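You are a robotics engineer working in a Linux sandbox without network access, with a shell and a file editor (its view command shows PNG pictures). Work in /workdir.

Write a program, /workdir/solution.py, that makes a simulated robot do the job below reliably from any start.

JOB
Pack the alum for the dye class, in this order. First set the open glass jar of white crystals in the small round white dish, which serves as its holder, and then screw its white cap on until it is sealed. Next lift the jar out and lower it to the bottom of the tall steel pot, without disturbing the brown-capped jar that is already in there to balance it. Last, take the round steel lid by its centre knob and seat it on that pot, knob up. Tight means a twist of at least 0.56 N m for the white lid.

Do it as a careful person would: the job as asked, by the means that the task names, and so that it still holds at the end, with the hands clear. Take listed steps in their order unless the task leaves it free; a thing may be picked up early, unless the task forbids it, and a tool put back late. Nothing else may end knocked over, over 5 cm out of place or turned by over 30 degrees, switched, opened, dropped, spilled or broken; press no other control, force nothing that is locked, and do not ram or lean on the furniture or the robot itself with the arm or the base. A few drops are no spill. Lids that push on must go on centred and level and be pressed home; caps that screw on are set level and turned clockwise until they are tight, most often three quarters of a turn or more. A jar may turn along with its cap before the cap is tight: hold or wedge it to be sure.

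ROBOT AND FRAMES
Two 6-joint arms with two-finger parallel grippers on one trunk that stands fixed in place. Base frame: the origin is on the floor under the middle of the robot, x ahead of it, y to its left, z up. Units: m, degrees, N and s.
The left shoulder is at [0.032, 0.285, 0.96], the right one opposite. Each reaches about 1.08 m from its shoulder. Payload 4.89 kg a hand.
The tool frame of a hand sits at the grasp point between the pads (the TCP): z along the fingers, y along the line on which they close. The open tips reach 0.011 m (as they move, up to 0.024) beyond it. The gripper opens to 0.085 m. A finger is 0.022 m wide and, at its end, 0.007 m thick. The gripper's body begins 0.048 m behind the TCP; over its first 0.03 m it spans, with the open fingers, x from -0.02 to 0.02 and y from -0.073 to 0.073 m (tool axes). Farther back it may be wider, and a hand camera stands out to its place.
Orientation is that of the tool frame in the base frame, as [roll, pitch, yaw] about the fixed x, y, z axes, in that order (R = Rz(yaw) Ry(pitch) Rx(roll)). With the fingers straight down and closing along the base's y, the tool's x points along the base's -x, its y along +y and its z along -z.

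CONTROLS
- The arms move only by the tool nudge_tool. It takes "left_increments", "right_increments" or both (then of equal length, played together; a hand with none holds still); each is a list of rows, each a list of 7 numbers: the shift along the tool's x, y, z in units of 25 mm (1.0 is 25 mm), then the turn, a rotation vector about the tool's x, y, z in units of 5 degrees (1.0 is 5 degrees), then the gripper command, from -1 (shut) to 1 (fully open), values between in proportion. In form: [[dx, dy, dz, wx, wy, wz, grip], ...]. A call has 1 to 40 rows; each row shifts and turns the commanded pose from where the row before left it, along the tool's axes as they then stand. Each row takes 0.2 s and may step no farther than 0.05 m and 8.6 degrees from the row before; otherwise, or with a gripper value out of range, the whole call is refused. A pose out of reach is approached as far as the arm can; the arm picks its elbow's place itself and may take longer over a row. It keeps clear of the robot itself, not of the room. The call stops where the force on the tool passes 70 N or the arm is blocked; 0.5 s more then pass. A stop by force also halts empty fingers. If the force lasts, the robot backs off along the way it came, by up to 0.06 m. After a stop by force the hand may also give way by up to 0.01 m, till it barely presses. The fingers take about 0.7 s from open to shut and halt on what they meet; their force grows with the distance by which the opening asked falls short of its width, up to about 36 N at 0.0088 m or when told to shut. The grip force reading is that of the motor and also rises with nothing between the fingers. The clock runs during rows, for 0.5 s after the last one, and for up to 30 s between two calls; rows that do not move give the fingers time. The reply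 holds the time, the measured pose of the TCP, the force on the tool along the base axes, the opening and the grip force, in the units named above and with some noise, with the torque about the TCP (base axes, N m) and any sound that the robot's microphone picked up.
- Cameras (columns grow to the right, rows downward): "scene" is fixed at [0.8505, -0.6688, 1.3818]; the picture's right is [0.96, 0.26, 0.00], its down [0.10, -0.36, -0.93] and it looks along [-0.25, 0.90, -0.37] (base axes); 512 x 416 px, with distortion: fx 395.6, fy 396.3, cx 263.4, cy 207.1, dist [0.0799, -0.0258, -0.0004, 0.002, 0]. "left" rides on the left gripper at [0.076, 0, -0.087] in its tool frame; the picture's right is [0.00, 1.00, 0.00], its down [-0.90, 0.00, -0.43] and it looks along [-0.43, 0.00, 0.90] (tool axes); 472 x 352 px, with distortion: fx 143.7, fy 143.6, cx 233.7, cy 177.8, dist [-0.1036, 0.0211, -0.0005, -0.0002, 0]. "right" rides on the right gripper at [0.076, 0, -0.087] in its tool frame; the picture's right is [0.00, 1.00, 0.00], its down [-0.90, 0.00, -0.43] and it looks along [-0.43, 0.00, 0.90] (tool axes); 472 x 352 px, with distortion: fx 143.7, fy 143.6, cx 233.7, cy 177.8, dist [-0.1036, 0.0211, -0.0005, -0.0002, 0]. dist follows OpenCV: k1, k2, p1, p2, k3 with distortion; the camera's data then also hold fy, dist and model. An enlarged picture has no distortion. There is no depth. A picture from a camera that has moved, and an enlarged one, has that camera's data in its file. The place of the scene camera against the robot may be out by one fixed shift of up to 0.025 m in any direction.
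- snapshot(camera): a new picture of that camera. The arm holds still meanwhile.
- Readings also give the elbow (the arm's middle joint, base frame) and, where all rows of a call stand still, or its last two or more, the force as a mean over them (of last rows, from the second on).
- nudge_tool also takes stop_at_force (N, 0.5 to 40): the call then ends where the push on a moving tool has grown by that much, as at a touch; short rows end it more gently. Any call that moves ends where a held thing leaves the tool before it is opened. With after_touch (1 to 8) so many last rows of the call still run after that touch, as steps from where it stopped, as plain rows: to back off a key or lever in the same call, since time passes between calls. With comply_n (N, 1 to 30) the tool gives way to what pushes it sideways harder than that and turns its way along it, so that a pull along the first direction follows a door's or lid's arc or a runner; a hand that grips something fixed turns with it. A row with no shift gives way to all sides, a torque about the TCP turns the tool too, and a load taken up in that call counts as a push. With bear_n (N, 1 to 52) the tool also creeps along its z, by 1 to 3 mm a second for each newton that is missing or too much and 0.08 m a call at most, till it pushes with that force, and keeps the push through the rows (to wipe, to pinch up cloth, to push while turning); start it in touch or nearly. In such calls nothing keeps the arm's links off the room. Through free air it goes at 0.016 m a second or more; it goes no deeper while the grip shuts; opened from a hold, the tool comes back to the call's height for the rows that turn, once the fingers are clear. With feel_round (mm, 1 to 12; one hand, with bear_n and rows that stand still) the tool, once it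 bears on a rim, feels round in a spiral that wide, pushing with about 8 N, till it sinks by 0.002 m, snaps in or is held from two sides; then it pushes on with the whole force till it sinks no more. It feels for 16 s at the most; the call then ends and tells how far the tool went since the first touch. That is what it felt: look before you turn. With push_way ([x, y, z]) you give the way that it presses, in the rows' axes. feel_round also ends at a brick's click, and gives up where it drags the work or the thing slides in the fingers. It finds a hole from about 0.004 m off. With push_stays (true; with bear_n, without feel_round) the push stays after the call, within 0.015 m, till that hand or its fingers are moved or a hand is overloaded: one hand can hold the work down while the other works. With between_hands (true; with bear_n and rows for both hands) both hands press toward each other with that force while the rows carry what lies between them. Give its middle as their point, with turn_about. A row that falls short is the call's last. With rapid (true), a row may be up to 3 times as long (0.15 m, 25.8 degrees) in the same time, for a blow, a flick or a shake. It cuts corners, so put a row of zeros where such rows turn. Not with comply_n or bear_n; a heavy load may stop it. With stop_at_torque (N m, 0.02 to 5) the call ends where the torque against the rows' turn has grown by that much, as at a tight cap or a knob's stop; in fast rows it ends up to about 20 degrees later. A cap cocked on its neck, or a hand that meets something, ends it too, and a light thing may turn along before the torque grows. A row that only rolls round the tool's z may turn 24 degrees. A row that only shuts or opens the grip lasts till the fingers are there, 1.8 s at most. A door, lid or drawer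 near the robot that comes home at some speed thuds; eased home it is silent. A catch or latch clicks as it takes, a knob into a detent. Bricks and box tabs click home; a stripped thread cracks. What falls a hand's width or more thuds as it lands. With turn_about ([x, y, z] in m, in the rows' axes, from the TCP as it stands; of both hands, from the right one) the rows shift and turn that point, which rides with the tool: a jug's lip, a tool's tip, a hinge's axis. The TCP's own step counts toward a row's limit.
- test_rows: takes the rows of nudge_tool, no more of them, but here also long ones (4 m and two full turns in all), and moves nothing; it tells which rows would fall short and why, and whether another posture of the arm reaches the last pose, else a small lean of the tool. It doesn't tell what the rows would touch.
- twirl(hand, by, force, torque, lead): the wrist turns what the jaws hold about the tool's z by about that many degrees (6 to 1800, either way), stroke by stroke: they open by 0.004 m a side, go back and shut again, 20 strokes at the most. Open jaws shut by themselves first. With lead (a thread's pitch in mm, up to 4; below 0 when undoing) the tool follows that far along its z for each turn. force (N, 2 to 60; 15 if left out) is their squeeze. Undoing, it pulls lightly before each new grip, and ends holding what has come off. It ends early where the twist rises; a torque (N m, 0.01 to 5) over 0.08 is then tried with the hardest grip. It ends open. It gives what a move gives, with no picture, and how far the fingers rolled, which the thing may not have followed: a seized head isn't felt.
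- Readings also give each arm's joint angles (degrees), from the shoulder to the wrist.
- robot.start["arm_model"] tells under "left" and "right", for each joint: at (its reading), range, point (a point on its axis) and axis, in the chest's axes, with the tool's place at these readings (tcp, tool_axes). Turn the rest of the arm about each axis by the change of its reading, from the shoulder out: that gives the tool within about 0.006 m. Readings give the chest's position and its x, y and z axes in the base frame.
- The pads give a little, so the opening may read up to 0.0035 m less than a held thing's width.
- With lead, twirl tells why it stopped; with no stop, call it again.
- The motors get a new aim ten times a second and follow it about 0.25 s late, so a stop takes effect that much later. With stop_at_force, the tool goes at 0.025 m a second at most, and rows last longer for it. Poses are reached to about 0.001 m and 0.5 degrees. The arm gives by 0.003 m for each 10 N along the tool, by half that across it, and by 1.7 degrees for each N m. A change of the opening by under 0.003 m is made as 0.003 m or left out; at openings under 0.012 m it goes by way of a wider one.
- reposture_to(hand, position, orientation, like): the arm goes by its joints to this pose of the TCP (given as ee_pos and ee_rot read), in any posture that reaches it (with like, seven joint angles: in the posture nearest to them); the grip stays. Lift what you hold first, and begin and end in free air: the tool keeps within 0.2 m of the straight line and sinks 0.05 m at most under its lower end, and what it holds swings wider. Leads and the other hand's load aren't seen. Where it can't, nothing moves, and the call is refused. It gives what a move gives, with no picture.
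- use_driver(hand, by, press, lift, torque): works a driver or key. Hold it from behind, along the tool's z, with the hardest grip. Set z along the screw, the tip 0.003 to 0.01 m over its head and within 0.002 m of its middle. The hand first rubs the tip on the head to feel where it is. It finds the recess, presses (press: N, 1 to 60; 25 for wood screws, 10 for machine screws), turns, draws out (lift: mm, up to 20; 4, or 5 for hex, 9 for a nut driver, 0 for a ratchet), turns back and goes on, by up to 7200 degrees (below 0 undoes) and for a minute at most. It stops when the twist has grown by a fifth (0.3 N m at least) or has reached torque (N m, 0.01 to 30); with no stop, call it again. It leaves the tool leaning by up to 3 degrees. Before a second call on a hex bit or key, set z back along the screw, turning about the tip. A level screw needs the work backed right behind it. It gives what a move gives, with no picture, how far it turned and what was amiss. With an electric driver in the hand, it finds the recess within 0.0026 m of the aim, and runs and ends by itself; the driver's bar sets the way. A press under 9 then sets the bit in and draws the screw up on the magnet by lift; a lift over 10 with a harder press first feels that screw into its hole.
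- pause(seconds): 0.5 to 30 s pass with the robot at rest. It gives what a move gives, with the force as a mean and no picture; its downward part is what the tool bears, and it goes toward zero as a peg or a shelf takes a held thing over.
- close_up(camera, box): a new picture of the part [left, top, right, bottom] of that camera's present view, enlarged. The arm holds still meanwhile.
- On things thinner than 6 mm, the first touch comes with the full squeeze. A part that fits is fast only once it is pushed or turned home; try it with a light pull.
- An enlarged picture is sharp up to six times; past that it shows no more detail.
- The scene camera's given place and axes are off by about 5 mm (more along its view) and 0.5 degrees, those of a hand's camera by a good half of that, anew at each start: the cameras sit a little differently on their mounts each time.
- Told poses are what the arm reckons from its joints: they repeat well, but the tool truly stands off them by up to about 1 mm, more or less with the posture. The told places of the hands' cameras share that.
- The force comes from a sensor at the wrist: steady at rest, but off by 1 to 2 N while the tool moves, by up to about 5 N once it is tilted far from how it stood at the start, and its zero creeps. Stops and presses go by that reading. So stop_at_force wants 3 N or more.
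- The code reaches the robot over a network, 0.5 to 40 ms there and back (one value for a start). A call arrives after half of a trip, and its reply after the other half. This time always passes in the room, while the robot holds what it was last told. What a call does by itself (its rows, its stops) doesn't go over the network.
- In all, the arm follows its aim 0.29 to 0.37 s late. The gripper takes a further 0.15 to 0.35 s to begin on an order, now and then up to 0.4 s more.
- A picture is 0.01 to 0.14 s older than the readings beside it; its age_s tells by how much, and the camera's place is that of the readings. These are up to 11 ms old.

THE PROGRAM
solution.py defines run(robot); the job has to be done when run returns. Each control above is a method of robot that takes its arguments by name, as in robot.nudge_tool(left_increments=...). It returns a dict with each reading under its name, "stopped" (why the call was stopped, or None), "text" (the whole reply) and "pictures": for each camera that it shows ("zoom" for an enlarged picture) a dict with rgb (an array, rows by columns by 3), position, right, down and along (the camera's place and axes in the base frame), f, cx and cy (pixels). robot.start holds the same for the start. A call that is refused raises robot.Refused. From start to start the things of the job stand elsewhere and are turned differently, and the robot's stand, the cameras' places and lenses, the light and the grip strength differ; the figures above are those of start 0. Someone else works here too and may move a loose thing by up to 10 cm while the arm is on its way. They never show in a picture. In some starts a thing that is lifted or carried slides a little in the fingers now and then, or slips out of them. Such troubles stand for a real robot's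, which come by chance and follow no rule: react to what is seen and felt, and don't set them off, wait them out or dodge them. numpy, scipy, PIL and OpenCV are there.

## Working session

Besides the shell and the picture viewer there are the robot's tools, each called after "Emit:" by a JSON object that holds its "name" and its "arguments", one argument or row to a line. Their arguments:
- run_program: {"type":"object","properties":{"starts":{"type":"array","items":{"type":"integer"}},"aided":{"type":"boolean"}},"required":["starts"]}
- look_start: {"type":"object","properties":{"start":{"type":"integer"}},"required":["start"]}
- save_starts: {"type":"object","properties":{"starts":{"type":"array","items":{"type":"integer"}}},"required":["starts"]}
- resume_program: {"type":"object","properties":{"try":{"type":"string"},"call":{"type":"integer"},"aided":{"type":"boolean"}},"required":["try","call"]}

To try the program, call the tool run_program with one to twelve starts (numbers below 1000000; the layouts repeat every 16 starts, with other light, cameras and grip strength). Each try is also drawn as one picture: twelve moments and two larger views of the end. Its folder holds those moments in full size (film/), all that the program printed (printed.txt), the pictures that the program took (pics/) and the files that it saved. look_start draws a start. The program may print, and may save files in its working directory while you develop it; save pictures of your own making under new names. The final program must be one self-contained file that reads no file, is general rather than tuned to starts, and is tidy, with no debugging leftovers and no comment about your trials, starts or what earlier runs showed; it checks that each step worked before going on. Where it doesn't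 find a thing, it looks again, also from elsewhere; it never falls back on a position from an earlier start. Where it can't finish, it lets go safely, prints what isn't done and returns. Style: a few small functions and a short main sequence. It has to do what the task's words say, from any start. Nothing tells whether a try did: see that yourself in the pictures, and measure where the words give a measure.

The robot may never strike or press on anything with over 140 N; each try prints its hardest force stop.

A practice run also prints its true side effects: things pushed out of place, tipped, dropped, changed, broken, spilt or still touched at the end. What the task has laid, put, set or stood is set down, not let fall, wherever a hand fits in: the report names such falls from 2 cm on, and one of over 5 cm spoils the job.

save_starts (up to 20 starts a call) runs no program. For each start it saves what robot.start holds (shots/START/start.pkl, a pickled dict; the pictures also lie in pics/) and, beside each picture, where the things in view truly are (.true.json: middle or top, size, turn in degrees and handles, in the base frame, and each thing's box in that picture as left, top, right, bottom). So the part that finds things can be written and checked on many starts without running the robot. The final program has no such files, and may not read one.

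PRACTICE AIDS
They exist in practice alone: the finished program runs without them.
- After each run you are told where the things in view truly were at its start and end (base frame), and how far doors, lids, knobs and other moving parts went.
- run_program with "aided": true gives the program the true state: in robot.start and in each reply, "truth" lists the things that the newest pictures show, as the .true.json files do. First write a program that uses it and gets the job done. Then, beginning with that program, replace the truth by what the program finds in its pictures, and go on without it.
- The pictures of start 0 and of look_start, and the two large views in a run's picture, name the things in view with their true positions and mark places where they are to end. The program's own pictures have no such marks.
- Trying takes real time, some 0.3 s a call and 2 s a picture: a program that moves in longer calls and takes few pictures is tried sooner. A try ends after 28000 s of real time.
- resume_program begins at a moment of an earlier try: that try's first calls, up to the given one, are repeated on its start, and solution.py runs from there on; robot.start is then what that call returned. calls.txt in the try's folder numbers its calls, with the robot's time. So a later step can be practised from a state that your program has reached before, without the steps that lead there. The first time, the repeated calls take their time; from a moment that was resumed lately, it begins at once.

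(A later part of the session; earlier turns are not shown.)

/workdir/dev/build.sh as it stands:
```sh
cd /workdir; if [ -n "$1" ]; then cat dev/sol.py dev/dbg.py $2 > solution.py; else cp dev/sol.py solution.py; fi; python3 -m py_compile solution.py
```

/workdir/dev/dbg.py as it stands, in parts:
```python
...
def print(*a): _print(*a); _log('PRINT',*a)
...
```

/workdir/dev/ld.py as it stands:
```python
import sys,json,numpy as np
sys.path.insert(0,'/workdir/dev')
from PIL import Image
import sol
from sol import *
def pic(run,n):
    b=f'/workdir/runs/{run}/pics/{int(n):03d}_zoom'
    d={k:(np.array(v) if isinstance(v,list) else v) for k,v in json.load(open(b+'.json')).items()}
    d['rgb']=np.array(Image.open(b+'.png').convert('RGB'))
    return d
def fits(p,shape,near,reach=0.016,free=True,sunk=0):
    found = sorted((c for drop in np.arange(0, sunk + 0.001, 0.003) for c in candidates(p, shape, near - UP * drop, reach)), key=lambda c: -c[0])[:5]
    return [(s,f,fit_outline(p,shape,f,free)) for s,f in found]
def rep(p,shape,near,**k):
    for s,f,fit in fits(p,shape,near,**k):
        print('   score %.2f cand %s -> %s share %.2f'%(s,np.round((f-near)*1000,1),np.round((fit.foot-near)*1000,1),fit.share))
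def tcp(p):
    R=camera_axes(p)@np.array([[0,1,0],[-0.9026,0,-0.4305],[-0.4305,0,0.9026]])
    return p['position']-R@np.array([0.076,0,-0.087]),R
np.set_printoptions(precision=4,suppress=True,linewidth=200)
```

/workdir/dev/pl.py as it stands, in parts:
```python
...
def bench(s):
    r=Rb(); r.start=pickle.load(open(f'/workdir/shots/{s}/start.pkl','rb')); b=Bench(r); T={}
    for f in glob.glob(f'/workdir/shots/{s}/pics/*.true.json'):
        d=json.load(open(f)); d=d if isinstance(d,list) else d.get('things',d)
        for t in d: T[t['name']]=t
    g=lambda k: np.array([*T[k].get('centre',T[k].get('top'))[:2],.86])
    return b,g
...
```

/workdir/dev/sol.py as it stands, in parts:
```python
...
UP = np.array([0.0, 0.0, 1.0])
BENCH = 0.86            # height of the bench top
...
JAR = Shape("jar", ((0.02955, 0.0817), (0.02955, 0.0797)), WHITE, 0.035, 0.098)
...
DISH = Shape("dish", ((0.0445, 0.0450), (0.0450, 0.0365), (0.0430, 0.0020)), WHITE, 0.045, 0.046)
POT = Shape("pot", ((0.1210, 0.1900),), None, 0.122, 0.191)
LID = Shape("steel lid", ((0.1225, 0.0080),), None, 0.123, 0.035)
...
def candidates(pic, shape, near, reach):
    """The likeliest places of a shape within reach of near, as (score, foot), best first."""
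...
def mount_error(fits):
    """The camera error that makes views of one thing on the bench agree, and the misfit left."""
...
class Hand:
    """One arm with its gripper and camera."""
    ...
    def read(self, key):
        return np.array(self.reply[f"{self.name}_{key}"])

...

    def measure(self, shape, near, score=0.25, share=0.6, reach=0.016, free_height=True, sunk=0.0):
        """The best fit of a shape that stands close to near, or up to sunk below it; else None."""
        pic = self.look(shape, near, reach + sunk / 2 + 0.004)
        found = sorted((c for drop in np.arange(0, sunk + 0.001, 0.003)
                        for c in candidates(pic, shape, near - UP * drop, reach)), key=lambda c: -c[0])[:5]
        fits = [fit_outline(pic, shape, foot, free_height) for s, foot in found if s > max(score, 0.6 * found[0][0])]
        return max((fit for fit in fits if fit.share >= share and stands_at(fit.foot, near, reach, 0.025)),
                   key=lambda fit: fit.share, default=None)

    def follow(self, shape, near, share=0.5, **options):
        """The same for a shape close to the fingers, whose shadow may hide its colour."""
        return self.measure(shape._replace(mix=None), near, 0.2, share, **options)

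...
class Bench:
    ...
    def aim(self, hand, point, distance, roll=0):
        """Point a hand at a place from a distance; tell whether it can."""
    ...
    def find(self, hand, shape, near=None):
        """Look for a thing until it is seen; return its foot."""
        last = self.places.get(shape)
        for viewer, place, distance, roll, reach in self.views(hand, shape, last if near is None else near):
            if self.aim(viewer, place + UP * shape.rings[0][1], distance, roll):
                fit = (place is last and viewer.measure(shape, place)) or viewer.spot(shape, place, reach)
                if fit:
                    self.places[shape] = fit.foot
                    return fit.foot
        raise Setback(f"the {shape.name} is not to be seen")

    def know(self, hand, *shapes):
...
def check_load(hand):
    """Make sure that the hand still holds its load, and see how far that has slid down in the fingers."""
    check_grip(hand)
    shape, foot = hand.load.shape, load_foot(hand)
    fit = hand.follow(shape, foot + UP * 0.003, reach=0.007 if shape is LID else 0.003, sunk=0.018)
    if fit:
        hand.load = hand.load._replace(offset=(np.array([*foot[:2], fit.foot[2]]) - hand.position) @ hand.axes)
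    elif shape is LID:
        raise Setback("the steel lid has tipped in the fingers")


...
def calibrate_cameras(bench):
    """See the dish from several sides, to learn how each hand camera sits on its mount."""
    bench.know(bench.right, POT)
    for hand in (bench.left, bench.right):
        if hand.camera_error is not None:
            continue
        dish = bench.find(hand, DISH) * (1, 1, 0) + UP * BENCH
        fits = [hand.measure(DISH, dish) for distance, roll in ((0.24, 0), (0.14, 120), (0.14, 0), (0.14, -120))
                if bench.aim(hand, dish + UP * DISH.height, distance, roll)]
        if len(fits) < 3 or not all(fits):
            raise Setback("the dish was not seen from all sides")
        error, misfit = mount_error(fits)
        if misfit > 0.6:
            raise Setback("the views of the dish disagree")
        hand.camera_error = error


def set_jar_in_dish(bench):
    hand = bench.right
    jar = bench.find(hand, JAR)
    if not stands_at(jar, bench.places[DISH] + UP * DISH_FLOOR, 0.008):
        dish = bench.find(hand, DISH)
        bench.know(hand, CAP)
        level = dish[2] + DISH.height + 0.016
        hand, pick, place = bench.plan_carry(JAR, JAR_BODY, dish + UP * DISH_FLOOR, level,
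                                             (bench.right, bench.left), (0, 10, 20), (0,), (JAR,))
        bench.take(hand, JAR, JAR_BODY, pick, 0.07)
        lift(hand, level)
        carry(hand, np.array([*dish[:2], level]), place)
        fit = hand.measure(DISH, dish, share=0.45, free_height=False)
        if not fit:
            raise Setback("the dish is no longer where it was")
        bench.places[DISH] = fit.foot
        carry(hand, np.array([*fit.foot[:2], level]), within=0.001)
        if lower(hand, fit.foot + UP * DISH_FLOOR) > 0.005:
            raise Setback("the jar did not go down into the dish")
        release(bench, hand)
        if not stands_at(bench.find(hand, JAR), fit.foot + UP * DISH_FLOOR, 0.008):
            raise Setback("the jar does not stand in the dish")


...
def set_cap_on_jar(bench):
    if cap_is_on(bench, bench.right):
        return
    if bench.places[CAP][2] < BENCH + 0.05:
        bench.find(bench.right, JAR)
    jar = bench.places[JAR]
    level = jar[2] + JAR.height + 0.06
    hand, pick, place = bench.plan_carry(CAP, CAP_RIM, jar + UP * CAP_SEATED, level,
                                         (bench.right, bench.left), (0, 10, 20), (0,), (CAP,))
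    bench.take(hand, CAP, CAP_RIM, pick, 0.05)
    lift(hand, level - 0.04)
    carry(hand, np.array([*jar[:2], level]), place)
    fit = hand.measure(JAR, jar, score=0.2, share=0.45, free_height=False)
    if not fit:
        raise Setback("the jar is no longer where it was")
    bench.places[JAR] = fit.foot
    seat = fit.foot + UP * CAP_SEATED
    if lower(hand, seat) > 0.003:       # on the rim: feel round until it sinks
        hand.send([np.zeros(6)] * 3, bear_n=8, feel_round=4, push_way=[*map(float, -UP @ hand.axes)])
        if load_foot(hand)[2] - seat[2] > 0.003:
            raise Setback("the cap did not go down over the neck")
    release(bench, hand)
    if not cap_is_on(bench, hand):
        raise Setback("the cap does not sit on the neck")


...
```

View /tmp/show.png

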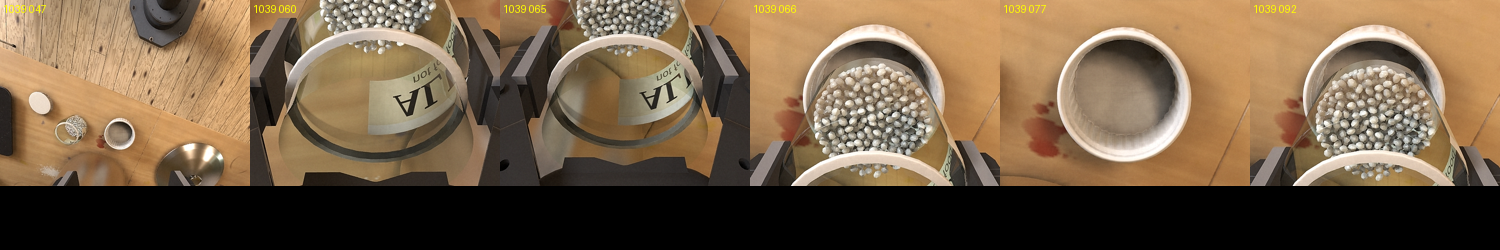

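```bash
cd /workdir && for f in runs/0{13,15,21,24}_*/log.txt; do grep "steel lid\* free" $f | tail -1 | grep -o "\[[^]]*\]" | head -1 | awk '{gsub(/[][]/,""); printf "%.1f ", ($3-1.045)*1000}'; done; echo
python3 - <<'EOF'
p='dev/sol.py'
s=open(p).read()
def rep(a,b):
    global s
    assert s.count(a)==1,(s.count(a),a)
    s=s.replace(a,b)
rep('''    def measure(self, shape, near, score=0.25, share=0.6, reach=0.016, free_height=True, sunk=0.0):
        """The best fit of a shape that stands close to near, or up to sunk below it; else None."""
        pic = self.look(shape, near, reach + sunk / 2 + 0.004)
        found = sorted((c for drop in np.arange(0, sunk + 0.001, 0.003)
                        for c in candidates(pic, shape, near - UP * drop, reach)), key=lambda c: -c[0])[:5]
''','''    def measure(self, shape, near, score=0.25, share=0.6, reach=0.016, depth=0.0, free_height=True):
        """The best fit of a shape within reach of near, and within depth of its height; else None."""
        if self.camera_error is None:
            reach, depth = 0.024, 0.015
        pic = self.look(shape, near, reach + depth + 0.004)
        found = sorted((c for rise in np.arange(-depth, depth + 0.001, 0.003)
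                        for c in candidates(pic, shape, near + UP * rise, reach)), key=lambda c: -c[0])[:5]
''')
rep('''    fit = hand.follow(shape, foot + UP * 0.003, reach=0.007 if shape is LID else 0.003, sunk=0.018)
''','''    fit = hand.follow(shape, foot - UP * 0.006, reach=0.007 if shape is LID else 0.003, depth=0.009)
''')
rep('''                if fit:
                    self.places[shape] = fit.foot
                    return fit.foot
''','''                if fit:
                    on_bench = abs(fit.foot[2] - BENCH) < 0.004 or shape in (DISH, POT)
                    self.places[shape] = np.array([*fit.foot[:2], BENCH if on_bench else fit.foot[2]])
                    return self.places[shape]
''')
rep('''        dish = bench.find(hand, DISH) * (1, 1, 0) + UP * BENCH
        fits = [hand.measure(DISH, dish) for distance, roll in ((0.24, 0), (0.14, 120), (0.14, 0), (0.14, -120))
                if bench.aim(hand, dish + UP * DISH.height, distance, roll)]
        if len(fits) < 3 or not all(fits):
''','''        dish = bench.find(hand, DISH)
        fits = [fit for distance, roll in ((0.24, 0), (0.14, 120), (0.14, 0), (0.14, -120))
                if bench.aim(hand, dish + UP * DISH.height, distance, roll) and (fit := hand.measure(DISH, dish))]
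        if len(fits) < 3:
''')
rep("fit = hand.measure(DISH, dish, share=0.45, free_height=False)","fit = hand.measure(DISH, dish, share=0.35, free_height=False)")
rep("fit = hand.measure(JAR, jar, score=0.2, share=0.45, free_height=False)","fit = hand.measure(JAR, jar, score=0.2, share=0.35, free_height=False)")
open(p,'w').write(s)
EOF
awk 'length>120' dev/sol.py
cat > /tmp/a.py <<'EOF'
import sys,glob,re; sys.path.insert(0,'/workdir/dev')
from ld import *
class H:
    camera_error=None
    def look(s,*a): return s.p
h=H()
for run,dish,ns in (('025_start1028',(0.75,0.061,.86),(12,15,20,25)),('025_start1034',(0.618,0.045,.86),(12,15,18,21)),('025_start1039',(0.724,-0.048,.86),(30,33,36,39))):
    dish=np.array(dish); F=[]
    for n in ns:
        h.p=pic(run,n); f=Hand.measure(h,DISH,dish); F.append(f)
        print(run,n,f and (np.round((f.foot-dish)*1000,1),round(f.share,2)))
    print(mount_error(F))
EOF
python3 /tmp/a.py
```

```text
-0.6 0.9 0.2 -0.3 0.6 0.2 -0.2 -0.2 -1.1 0.7 0.7 0.5 0.9 -0.8 1.3 -1.0 0.0 0.2 -0.4 0.4 0.2 -0.9 
025_start1028 12 (array([-4.2,  4.8,  9.9]), np.float64(1.0))
025_start1028 15 (array([ 5.8, -0.5, 10.1]), np.float64(0.85))
025_start1028 20 (array([-3.7,  4.5, 10. ]), np.float64(1.0))
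025_start1028 25 (array([-1.4, -4. ,  5.8]), np.float64(0.73))
(array([-3.2766, -1.3073,  9.7194, -5.471 ,  0.7938,  0.8758]), np.float64(0.4362921579954874))
025_start1034 12 (array([-2.5,  2.7,  9.6]), np.float64(0.98))
025_start1034 15 (array([2.9, 0.2, 8.9]), np.float64(0.91))
025_start1034 18 (array([-1.9,  3. ,  8.9]), np.float64(0.92))
025_start1034 21 (array([-2.1, -2.8,  9. ]), np.float64(0.95))
(array([-2.998 , -2.0377,  9.1502, -2.1331,  3.6169,  2.2801]), np.float64(0.1788922232746811))
025_start1039 30 (array([-1.1, -2.5,  2.1]), np.float64(0.79))
025_start1039 33 (array([-1. ,  3.8,  2.4]), np.float64(0.94))
025_start1039 36 (array([-1.6, -2.2,  0.7]), np.float64(0.81))
025_start1039 39 (array([ 2.2, -0.2, -0.2]), np.float64(0.76))
(array([0.195 , 3.7681, 2.8251, 7.5369, 5.127 , 2.8546]), np.float64(0.3434698394879128))
```

```bash
cd /workdir && cat dev/build.sh && wc -l dev/sol.py solution.py && cat dev/sol.py | sed -n 1,460p
```

```text
cd /workdir; if [ -n "$1" ]; then cat dev/sol.py dev/dbg.py $2 > solution.py; else cp dev/sol.py solution.py; fi; python3 -m py_compile solution.py
  888 dev/sol.py
  885 solution.py
 1773 total
"""Pack the alum: jar into its dish, cap screwed on, jar into the pot, steel lid on the pot.

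Every thing in this job is round, so each is found by fitting its outline in a hand camera.
A thing's place is its foot, the middle of its underside, in the base frame. A hand's
attitude is (heading, tilt from straight down, roll about the fingers), in degrees.
"""
from collections import namedtuple
from itertools import product

import cv2
import numpy as np
from scipy.optimize import least_squares
from scipy.spatial.transform import Rotation

UP = np.array([0.0, 0.0, 1.0])
BENCH = 0.86            # height of the bench top
DISH_FLOOR = 0.008      # inner floors above the feet of the dish and the pot
POT_FLOOR = 0.005
CAP_SEATED = 0.0895     # foot of the cap, where its thread begins, above the foot of the jar
LID_SEATED = 0.185      # foot of the seated lid above the foot of the pot
TWIST = 0.80            # N m to which the cap is turned, and the least that seals it
TWIST_NEEDED = 0.56
STROKE = 28             # degrees to each side through which the turning hand clears the holding one
FULL_OPENING = 0.085
WRIST_RADIUS = 0.062

# rings: the (radius, height) circles that make the outline, the main one first.
# mix: the blend of red, green and blue in which the thing stands out (None for bare steel).
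Shape = namedtuple("Shape", "name rings mix radius height")
WHITE, BROWN = (-0.5, 0.0, 1.0), (1.0, 0.0, -1.0)
JAR = Shape("jar", ((0.02955, 0.0817), (0.02955, 0.0797)), WHITE, 0.035, 0.098)
CAP = Shape("cap", ((0.0291, 0.0148), (0.0296, 0.0130), (0.0296, 0.0005)), WHITE, 0.030, 0.015)
CLOSED_JAR = Shape("closed jar", ((0.0291, 0.1020), (0.0296, 0.1002), (0.02955, 0.0797)), WHITE, 0.035, 0.103)
DISH = Shape("dish", ((0.0445, 0.0450), (0.0450, 0.0365), (0.0430, 0.0020)), WHITE, 0.045, 0.046)
POT = Shape("pot", ((0.1210, 0.1900),), None, 0.122, 0.191)
LID = Shape("steel lid", ((0.1225, 0.0080),), None, 0.123, 0.035)
BROWN_JAR = Shape("brown-capped jar", ((0.0290, 0.1070),), BROWN, 0.033, 0.108)

# width: of the part gripped. low: lowest corner of the pads above the thing's foot.
# past: how far the fingertips reach past its axis. opening: of the fingers on the way in.
Grip = namedtuple("Grip", "width low past opening")
JAR_BODY = Grip(0.070, 0.046, 0.010, 0.085)
JAR_WAIST = Grip(0.070, 0.0425, 0.008, 0.085)
JAR_TOP = Grip(0.060, 0.0795, 0.013, 0.072)
CAP_RIM = Grip(0.060, 0.003, 0.007, 0.074)
KNOB = Grip(0.041, 0.038, 0.012, 0.070)

# offset: a held thing's foot in the tool frame. trail: the poses passed since it was taken.
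Load = namedtuple("Load", "shape grip offset trail")
Fit = namedtuple("Fit", "foot share pic rays rings")


class Setback(Exception):
    """A step did not work out and may be tried again."""


def apart(a, b):
    """Level distance."""
    return np.linalg.norm((np.asarray(a) - b)[..., :2], axis=-1)


def stands_at(foot, place, within, height=0.005):
    return apart(foot, place) < within and abs(foot[2] - place[2]) < height


def circle(count):
    angle = np.linspace(0, 2 * np.pi, count, endpoint=False)
    return np.stack([np.cos(angle), np.sin(angle), 0 * angle], 1)


# ---------------------------------------------------------------- pictures

def camera_axes(pic):
    return np.stack([pic["right"], pic["down"], pic["along"]], 1)


def with_pose(pic, position, axes):
    return dict(pic, position=position, right=axes[:, 0], down=axes[:, 1], along=axes[:, 2])


def project(pic, points):
    """Pixels of points in the base frame."""
    d = (points - pic["position"]) @ camera_axes(pic)
    depth = np.maximum(d[..., 2], 1e-3)
    x, y = d[..., 0] / depth, d[..., 1] / depth
    k1, k2 = pic.get("dist", (0, 0))[:2]
    gain = 1 + k1 * (x * x + y * y) + k2 * (x * x + y * y) ** 2
    return np.stack([pic["f"] * gain * x + pic["cx"], pic.get("fy", pic["f"]) * gain * y + pic["cy"]], -1)


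def sample(pic, points):
    """Colours at a grid of points, NaN outside the picture."""
    uv = np.clip(project(pic, points), -9, 9999).astype(np.float32)
    rgb = cv2.GaussianBlur(pic["rgb"].astype(np.float32), (0, 0), 0.7)
    return cv2.remap(rgb, uv[..., 0], uv[..., 1], cv2.INTER_LINEAR,
                     borderMode=cv2.BORDER_CONSTANT, borderValue=(np.nan,) * 3)


def slopes(image):
    gx, gy = np.gradient(cv2.GaussianBlur(image, (0, 0), 0.8), axis=(0, 1))
    return np.nan_to_num(gx + 1j * gy)


def correlate(image, kernel):
    return cv2.filter2D(np.float32(image), -1, np.float32(kernel), borderType=cv2.BORDER_CONSTANT)


def candidates(pic, shape, near, reach):
    """The likeliest places of a shape within reach of near, as (score, foot), best first."""
    radius, height = shape.rings[0]
    step = 0.002 if radius > 0.1 else 0.0012
    n, m = int((reach + radius) / step) + 4, int(radius / step) + 4
    x, y = np.mgrid[-n:n + 1, -n:n + 1] * step

    def from_above(level):
        return np.log(sample(pic, np.dstack([x, y, level + 0 * x]) + near) + 8)

    spoke = np.add.outer(np.arange(-m, m + 1), 1j * np.arange(-m, m + 1)) + 1e-9
    ring, inward = np.exp(-0.5 * (abs(spoke) - radius / step) ** 2), -spoke / abs(spoke)
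    view = from_above(height)
    if shape.mix:
        g = slopes(view @ np.float32(shape.mix))
        field, kernel = g / (abs(g) + 0.03), inward * ring / ring.sum()
    else:
        g = slopes(view)
        field, kernel = (g * g).sum(2) / ((abs(g) ** 2).sum(2) + 0.002), inward ** 2 * ring / ring.sum()
    score = correlate(field.real, kernel.real) + correlate(field.imag, kernel.imag)
    if shape in (JAR, CAP, CLOSED_JAR):     # alike in size, but the crystals are grainy and the cap is smooth
        face, disc = from_above(0.02) if shape is JAR else view, abs(spoke) < 0.022 / step
        grain = correlate(np.minimum(abs(slopes(face[..., 2])) / 0.05, 1), disc / disc.sum())
        score *= grain if shape is JAR else 1 - grain
    score[np.hypot(x, y) > reach] = -1
    found = []
    for _ in range(3):
        i = np.unravel_index(score.argmax(), score.shape)
        found.append((score[i], near + (x[i], y[i], 0)))
        score[np.hypot(x - x[i], y - y[i]) < 0.6 * radius] = -1
    return found


def outline_edges(pic, shape, foot, window):
    """Rays through the edges that lie near a shape's outline, and the ring of each."""
    normal, rings, eye = circle(120), np.array(shape.rings), pic["position"] - foot
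    ring = rings[((rings[:, 0] - (normal @ eye)[:, None]) / (eye[2] - rings[:, 1])).argmax(1)]
    outline = foot + normal * ring[:, :1] + UP * ring[:, 1:]
    offsets = np.linspace(-window, window, 41)
    strip = sample(pic, outline[:, None] + offsets[:, None] * normal[:, None])
    slope = np.gradient(cv2.GaussianBlur(strip, (0, 0), 1.0, sigmaY=0.6), axis=1)
    slope = np.nan_to_num(-slope @ shape.mix if shape.mix else np.linalg.norm(slope, axis=2))
    peak = slope.argmax(1)
    good = np.flatnonzero((peak > 0) & (peak < 40))
    a, b, c = (slope[good, peak[good] + k] for k in (-1, 0, 1))
    shift = offsets[peak[good]] + (a - c) / (2 * (a - 2 * b + c) - 1e-9) * window / 20
    return outline[good] + shift[:, None] * normal[good] - pic["position"], ring[good]


def misses(eye, rays, rings, foot):
    """By how many millimetres each ray misses its ring on a thing that stands at foot."""
    along = (foot[2] + rings[:, 1] - eye[2]) / rays[:, 2]
    return 1000 * (apart(eye + rays * along[:, None], foot) - rings[:, 0])


def fit_outline(pic, shape, foot, free_height):
    """Refine a foot; the fit's share tells how much of the outline is seen where it belongs."""
    eye, slack = pic["position"], 2 if shape.radius > 0.1 else 1
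    ways = np.eye(3)[:3 if free_height else 2] / 1000
    for window in (0.003, 0.002, 0.0015):
        rays, rings = outline_edges(pic, shape, foot, window * slack)
        if len(rays) < 12:
            return Fit(foot, 0.0, pic, rays, rings)
        foot = foot + least_squares(lambda d: misses(eye, rays, rings, foot + d @ ways),
                                    np.zeros(len(ways)), loss="cauchy", f_scale=0.3 * slack).x @ ways
    close = abs(misses(eye, rays, rings, foot)) < 0.5 * slack
    return Fit(foot, close.sum() / 120, pic, rays[close], rings[close])


def remounted(pic, error):
    """A picture with its camera shifted (mm) and turned (mrad) in the camera's own axes."""
    axes = camera_axes(pic)
    return with_pose(pic, pic["position"] + axes @ error[:3] / 1000,
                     axes @ Rotation.from_rotvec(error[3:6] / 1000).as_matrix())


def mount_error(fits):
    """The camera error that makes views of one thing on the bench agree, and the misfit left."""
    def residuals(x):
        foot, out = np.array([*(fits[0].foot[:2] + x[6:] / 1000), BENCH]), []
        for fit in fits:
            true = remounted(fit.pic, x)
            rays = fit.rays @ camera_axes(fit.pic) @ camera_axes(true).T
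            out.append(misses(true["position"], rays, fit.rings, foot))
        return np.concatenate(out + [0.3 * x[:3], 0.2 * x[3:6]])

    best = least_squares(residuals, np.zeros(8))
    return best.x[:6], best.fun[:-6].std()


# ---------------------------------------------------------------- hands

def orientation(attitude):
    heading, tilt, roll = attitude
    return Rotation.from_euler("ZYZ", [heading, 180 - tilt, roll], degrees=True).as_matrix()


def grip_point(foot, grip, attitude):
    """Where the TCP goes to grip a thing that stands at foot."""
    tilt = np.radians(attitude[1])
    tips = np.sqrt(0.057 ** 2 - (grip.width / 2 - 0.005) ** 2) - 0.0325
    contact = foot + UP * (grip.low + grip.past * np.cos(tilt) + 0.011 * np.sin(tilt))
    return contact - (tips - grip.past) * orientation(attitude)[:, 2]


def hand_points(opening):
    """Points on the fingers, their links, the body and the camera, in the tool frame."""
    w = opening / 2
    boxes = [(-0.011, 0.011, w, w + 0.014, -0.020, 0.017), (-0.014, 0.014, w, w + 0.033, -0.050, -0.020),
             (-0.014, 0.014, 0.030, 0.073, -0.090, -0.050), (-0.020, 0.020, 0.0, 0.042, -0.100, -0.048),
             (-0.055, 0.0, 0.0, 0.017, -0.118, -0.082), (0.063, 0.098, 0.0, 0.013, -0.114, -0.082)]
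    points = [(x, side * y, z) for b in boxes
              for x, side, y, z in product(b[:2], (1, -1), b[2:4], np.linspace(b[4], b[5], 3))]
    return np.vstack([points] + [0.039 * circle(12) - UP * s for s in (0.10, 0.125, 0.15, 0.18)])


class Hand:
    """One arm with its gripper and camera."""

    def __init__(self, robot, name):
        self.robot, self.name, self.reply = robot, name, robot.start
        self.side = 1 if name == "left" else -1
        self.shoulder = np.array([0.06, 0.42 * self.side, 0.96])
        self.attitude, self.opening, self.load = np.zeros(3), FULL_OPENING, None
        self.lens, self.camera_error = robot.start["pictures"][name], None
        self.mount = ((self.lens["position"] - self.position) @ self.axes, self.axes.T @ camera_axes(self.lens))

    def read(self, key):
        return np.array(self.reply[f"{self.name}_{key}"])

    @property
    def position(self):
        return self.read("ee_pos")

    @property
    def axes(self):
        return Rotation.from_euler("xyz", self.read("ee_rot"), degrees=True).as_matrix()

    def bearing(self, point):
        """The heading of the arm's plane when the wrist is at point."""
        d = point - self.shoulder
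        return np.degrees(np.arctan2(d[..., 1], d[..., 0]) + self.side * np.arcsin(0.134 / apart(d, 0)))

    def wrist(self, position, attitude):
        """For a pose of the TCP: the wrist's two corners and the end of the forearm."""
        axis = orientation(attitude)[:, 2]
        last = position - 0.242 * axis
        angle = np.radians(self.bearing(last))
        across = np.stack([-np.sin(angle), np.cos(angle), 0 * angle], -1)
        link = np.cross(axis, across)
        first = last - 0.1 * link / np.linalg.norm(link, axis=-1, keepdims=True)
        return last, first, first + 0.134 * self.side * across

    def reaches(self, position, attitude):
        """Whether a pose is within the arm's stretch and the wrist's travel."""
        last, first, forearm = self.wrist(position, attitude)
        x, y, z = orientation((*attitude[:2], 0)).T
        twist = np.degrees(np.arctan2((last - first) @ y, (first - last) @ x)) + attitude[2]
        stretch = np.linalg.norm(forearm - self.shoulder, axis=-1)
        return (stretch < 0.809) & (abs(twist) < 168) & (abs((forearm - first) @ z) < 0.116)

    def send(self, rows, **options):
        """Run rows of shifts and turns; tell whether they were stopped."""
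        command = 2 * self.opening / FULL_OPENING - 1
        rows = [[*map(float, row), command] for row in rows]
        self.reply = self.robot.nudge_tool(**{f"{self.name}_increments": rows}, **options)
        return bool(self.reply["stopped"])

    def fingers(self, opening):
        self.opening = opening
        self.send([np.zeros(6)])

    def glide(self, position, attitude=None, step=0.04, **options):
        """Go along a straight line, starting and ending gently; tell whether it was stopped."""
        start, first = self.position, self.attitude
        change = (first if attitude is None else np.array(attitude, float)) - first
        count = int(1.5 * max(np.linalg.norm(position - start) / step, abs(change).sum() / 7)) + 2
        if count > 40:
            return (self.glide((start + position) / 2, first + change / 2, step, **options)
                    or self.glide(position, first + change, step, **options))
        t = np.linspace(0, 1, count + 1)
        share = t * t * (3 - 2 * t)
        axes = [self.axes] + [orientation(first + s * change) for s in share[1:]]
        rows = [np.r_[(position - start) * ds @ a / 0.025, Rotation.from_matrix(a.T @ b).as_rotvec(degrees=True) / 5]
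                for ds, a, b in zip(np.diff(share), axes, axes[1:])]
        stopped = self.send(rows, **options)
        got = max(share, key=lambda s: np.sum(orientation(first + s * change) * self.axes)) if stopped else 1
        self.attitude = first + got * change
        return stopped

    def move(self, position, attitude=None, step=0.04, within=0.003, **options):
        """Go to a pose through free air."""
        for _ in range(3):
            if self.glide(position, attitude, step, **options):
                raise Setback(f"the {self.name} hand was stopped: {self.reply['stopped']}")
            off = np.linalg.norm(self.position - position)
            if off < within:
                return
        if off > max(within, 0.004):
            raise Setback(f"the {self.name} hand fell short by {off:.3f} m")

    def look(self, shape, near, reach):
        """An enlarged picture of all places within reach of near where a shape may stand."""
        radius, height = shape.rings[0]
        view = with_pose(self.lens, self.position + self.axes @ self.mount[0], self.axes @ self.mount[1])
        corners = project(view, near + UP * height + (radius + reach) * circle(24))
        size = np.array(self.lens["rgb"].shape[1::-1]) - 1
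        low = np.clip(corners.min(0), 0, size - 30)
        high = np.clip(corners.max(0), low + 30, size)
        pic = self.robot.close_up(camera=self.name, box=[int(v) for v in (*low, *high)])["pictures"]["zoom"]
        return pic if self.camera_error is None else remounted(pic, self.camera_error)

    def measure(self, shape, near, score=0.25, share=0.6, reach=0.016, depth=0.0, free_height=True):
        """The best fit of a shape within reach of near, and within depth of its height; else None."""
        if self.camera_error is None:
            reach, depth = 0.024, 0.015
        pic = self.look(shape, near, reach + depth + 0.004)
        found = sorted((c for rise in np.arange(-depth, depth + 0.001, 0.003)
                        for c in candidates(pic, shape, near + UP * rise, reach)), key=lambda c: -c[0])[:5]
        fits = [fit_outline(pic, shape, foot, free_height) for s, foot in found if s > max(score, 0.6 * found[0][0])]
        return max((fit for fit in fits if fit.share >= share and stands_at(fit.foot, near, reach, 0.025)),
                   key=lambda fit: fit.share, default=None)

    def follow(self, shape, near, share=0.5, **options):
        """The same for a shape close to the fingers, whose shadow may hide its colour."""
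        return self.measure(shape._replace(mix=None), near, 0.2, share, **options)

    def spot(self, shape, near, reach):
        """The fit of a shape that stands within reach of near, or None."""
        for score, foot in candidates(self.look(shape, near, reach), shape, near, reach):
            fit = score > 0.25 and self.measure(shape, foot, reach=0.028)
            if fit:
                return fit
        return None


# ---------------------------------------------------------------- the bench

class Bench:
    """Both hands, and the places where things were last seen."""

    def __init__(self, robot):
        self.left, self.right = Hand(robot, "left"), Hand(robot, "right")
        self.places, self.busy = {}, None
        self.failed = []        # (place, heading) of grips that did not work, to come from another side

    def other(self, hand):
        return self.left if hand is self.right else self.right

    def clearance(self, points, ignore=()):
        """The least gap between points and the things on the bench."""
        gap = points[..., 2] - BENCH + 0.05
        for shape, foot in self.places.items():
            if shape not in ignore:
                beside, above = apart(points, foot) - shape.radius, points[..., 2] - foot[2] - shape.height
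                if shape is POT:
                    beside = abs(beside + 0.0025) - 0.0025
                outside = np.hypot(np.maximum(beside, 0), np.maximum(above, 0))
                gap = np.minimum(gap, outside + np.minimum(np.maximum(beside, above), 0))
        return gap.min(-1)

    def has_room(self, hand, position, attitude, gap, ignore=()):
        """Whether the open hand reaches a pose, and keeps a gap to the things there."""
        points = position + hand_points(FULL_OPENING) @ orientation(attitude).T
        return hand.reaches(position, attitude) and self.clearance(points, ignore) > gap

    def travel(self, hand, position, attitude, level=1.02, step=0.04):
        """Go up, across and down to a pose, passing over the pot if it is in the way."""
        start, points = hand.position, np.vstack([hand_points(FULL_OPENING), 0.036 * circle(12)])
        low_things = (JAR, CLOSED_JAR, CAP, DISH, LID)
        for height in (level, 1.12):
            ends = [np.array([*p[:2], max(p[2], height)]) for p in (start, position)]
            path = zip(np.linspace(*ends, 15), np.linspace(hand.attitude, attitude, 15))
            if min(self.clearance(p + points @ orientation(a).T, low_things) for p, a in path) > 0.015:
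                break
        for end, pose in zip(ends, (hand.attitude, attitude)):
            for _ in range(15):
                if end[2] > min(start[2], position[2]) + 0.001 and not hand.reaches(end, pose):
                    end[:2] += 0.01 * (hand.shoulder - end)[:2] / apart(hand.shoulder, end)
        if ends[0][2] > start[2] + 0.004:
            hand.move(ends[0], step=step, within=0.02)
        if ends[1][2] > position[2] + 0.004:
            hand.move(ends[1], attitude, step, within=0.02)
        hand.move(position, attitude, step)

    def park(self, hand):
        self.travel(hand, np.array([0.45, 0.42 * hand.side, 1.18]), (0, 0, 0), level=1.12)

    def use(self, hand):
        """Give the room over the bench to this hand."""
        if self.busy is not hand:
            self.park(self.other(hand))
            self.busy = hand

    def aim(self, hand, point, distance, roll=0):
        """Point a hand at a place from a distance; tell whether it can."""
        for tilt, swing in product(range(0, 56, 5), (0, -20, 20)):
            attitude = (hand.bearing(point) + swing, tilt, roll)
            position = point - distance * orientation(attitude)[:, 2]
            if self.has_room(hand, position, attitude, 0.02):
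                self.use(hand)
                self.travel(hand, position, attitude)
                return True
        return False

    def views(self, hand, shape, near):
        """Whence to look for a shape: about its last place first, then all along the bench."""
        if near is not None:
            distance = {POT: 0.22, BROWN_JAR: 0.30, LID: 0.27}.get(shape, 0.17)
            for roll in (0, -120, 120):
                yield hand, near, distance, roll, 0.13
        x, distance = (0.88, 0.26) if shape is POT else (0.78, 0.34) if shape is LID else (0.68, 0.30)
        for y in (0.35, 0.15, 0.55, -0.05) if shape is LID else (-0.05, -0.27, 0.17, -0.45):
            yield self.left if y > 0.1 else self.right, np.array([x, y, BENCH]), distance, 0, 0.22

    def find(self, hand, shape, near=None):
        """Look for a thing until it is seen; return its foot."""
        last = self.places.get(shape)
        for viewer, place, distance, roll, reach in self.views(hand, shape, last if near is None else near):
            if self.aim(viewer, place + UP * shape.rings[0][1], distance, roll):
                fit = (place is last and viewer.measure(shape, place)) or viewer.spot(shape, place, reach)
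                if fit:
                    on_bench = abs(fit.foot[2] - BENCH) < 0.004 or shape in (DISH, POT)
                    self.places[shape] = np.array([*fit.foot[:2], BENCH if on_bench else fit.foot[2]])
                    return self.places[shape]
        raise Setback(f"the {shape.name} is not to be seen")

    def know(self, hand, *shapes):
        for shape in shapes:
            if shape not in self.places:
                self.find(hand, shape)

    def best_heading(self, hand, foot, grip, tilt, roll, rise, ignore):
        """The attitude with most room for a grip that also reaches rise above it: (merit, attitude)."""
        best = (-np.inf, None)
        for swing in range(-90, 91, 10):
            attitude = (hand.bearing(foot) + swing, tilt, roll)
            tcp = grip_point(foot, grip, attitude)
            if hand.reaches(np.array([tcp, tcp + UP * rise]), attitude).all():
                room = self.clearance(tcp + hand_points(grip.opening) @ orientation(attitude).T, ignore)
                failures = sum(apart(foot, p) < 0.02 and abs(attitude[0] - h) < 45 for p, h in self.failed)
                best = max(best, (min(room, 0.035) / (1 + failures) - 1e-4 * abs(swing), attitude),
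                           key=lambda option: option[0])
        return best

    def plan_carry(self, shape, grip, goal, level, hands, tilts, rolls, ignore):
        """A hand and its attitudes for taking a thing, lifting its foot to level and setting it on goal."""
        options = []
        for hand, tilt, roll in product(hands, tilts, rolls):
            ends = [self.best_heading(hand, foot, grip, tilt, roll, max(level - foot[2], 0.02), ignore)
                    for foot in (self.places[shape], goal)]
            merit = min(ends[0][0], ends[1][0]) - 0.0015 * (tilt - tilts[0]) - 0.02 * hands.index(hand)
            options.append((merit, hand, ends[0][1], ends[1][1]))
```

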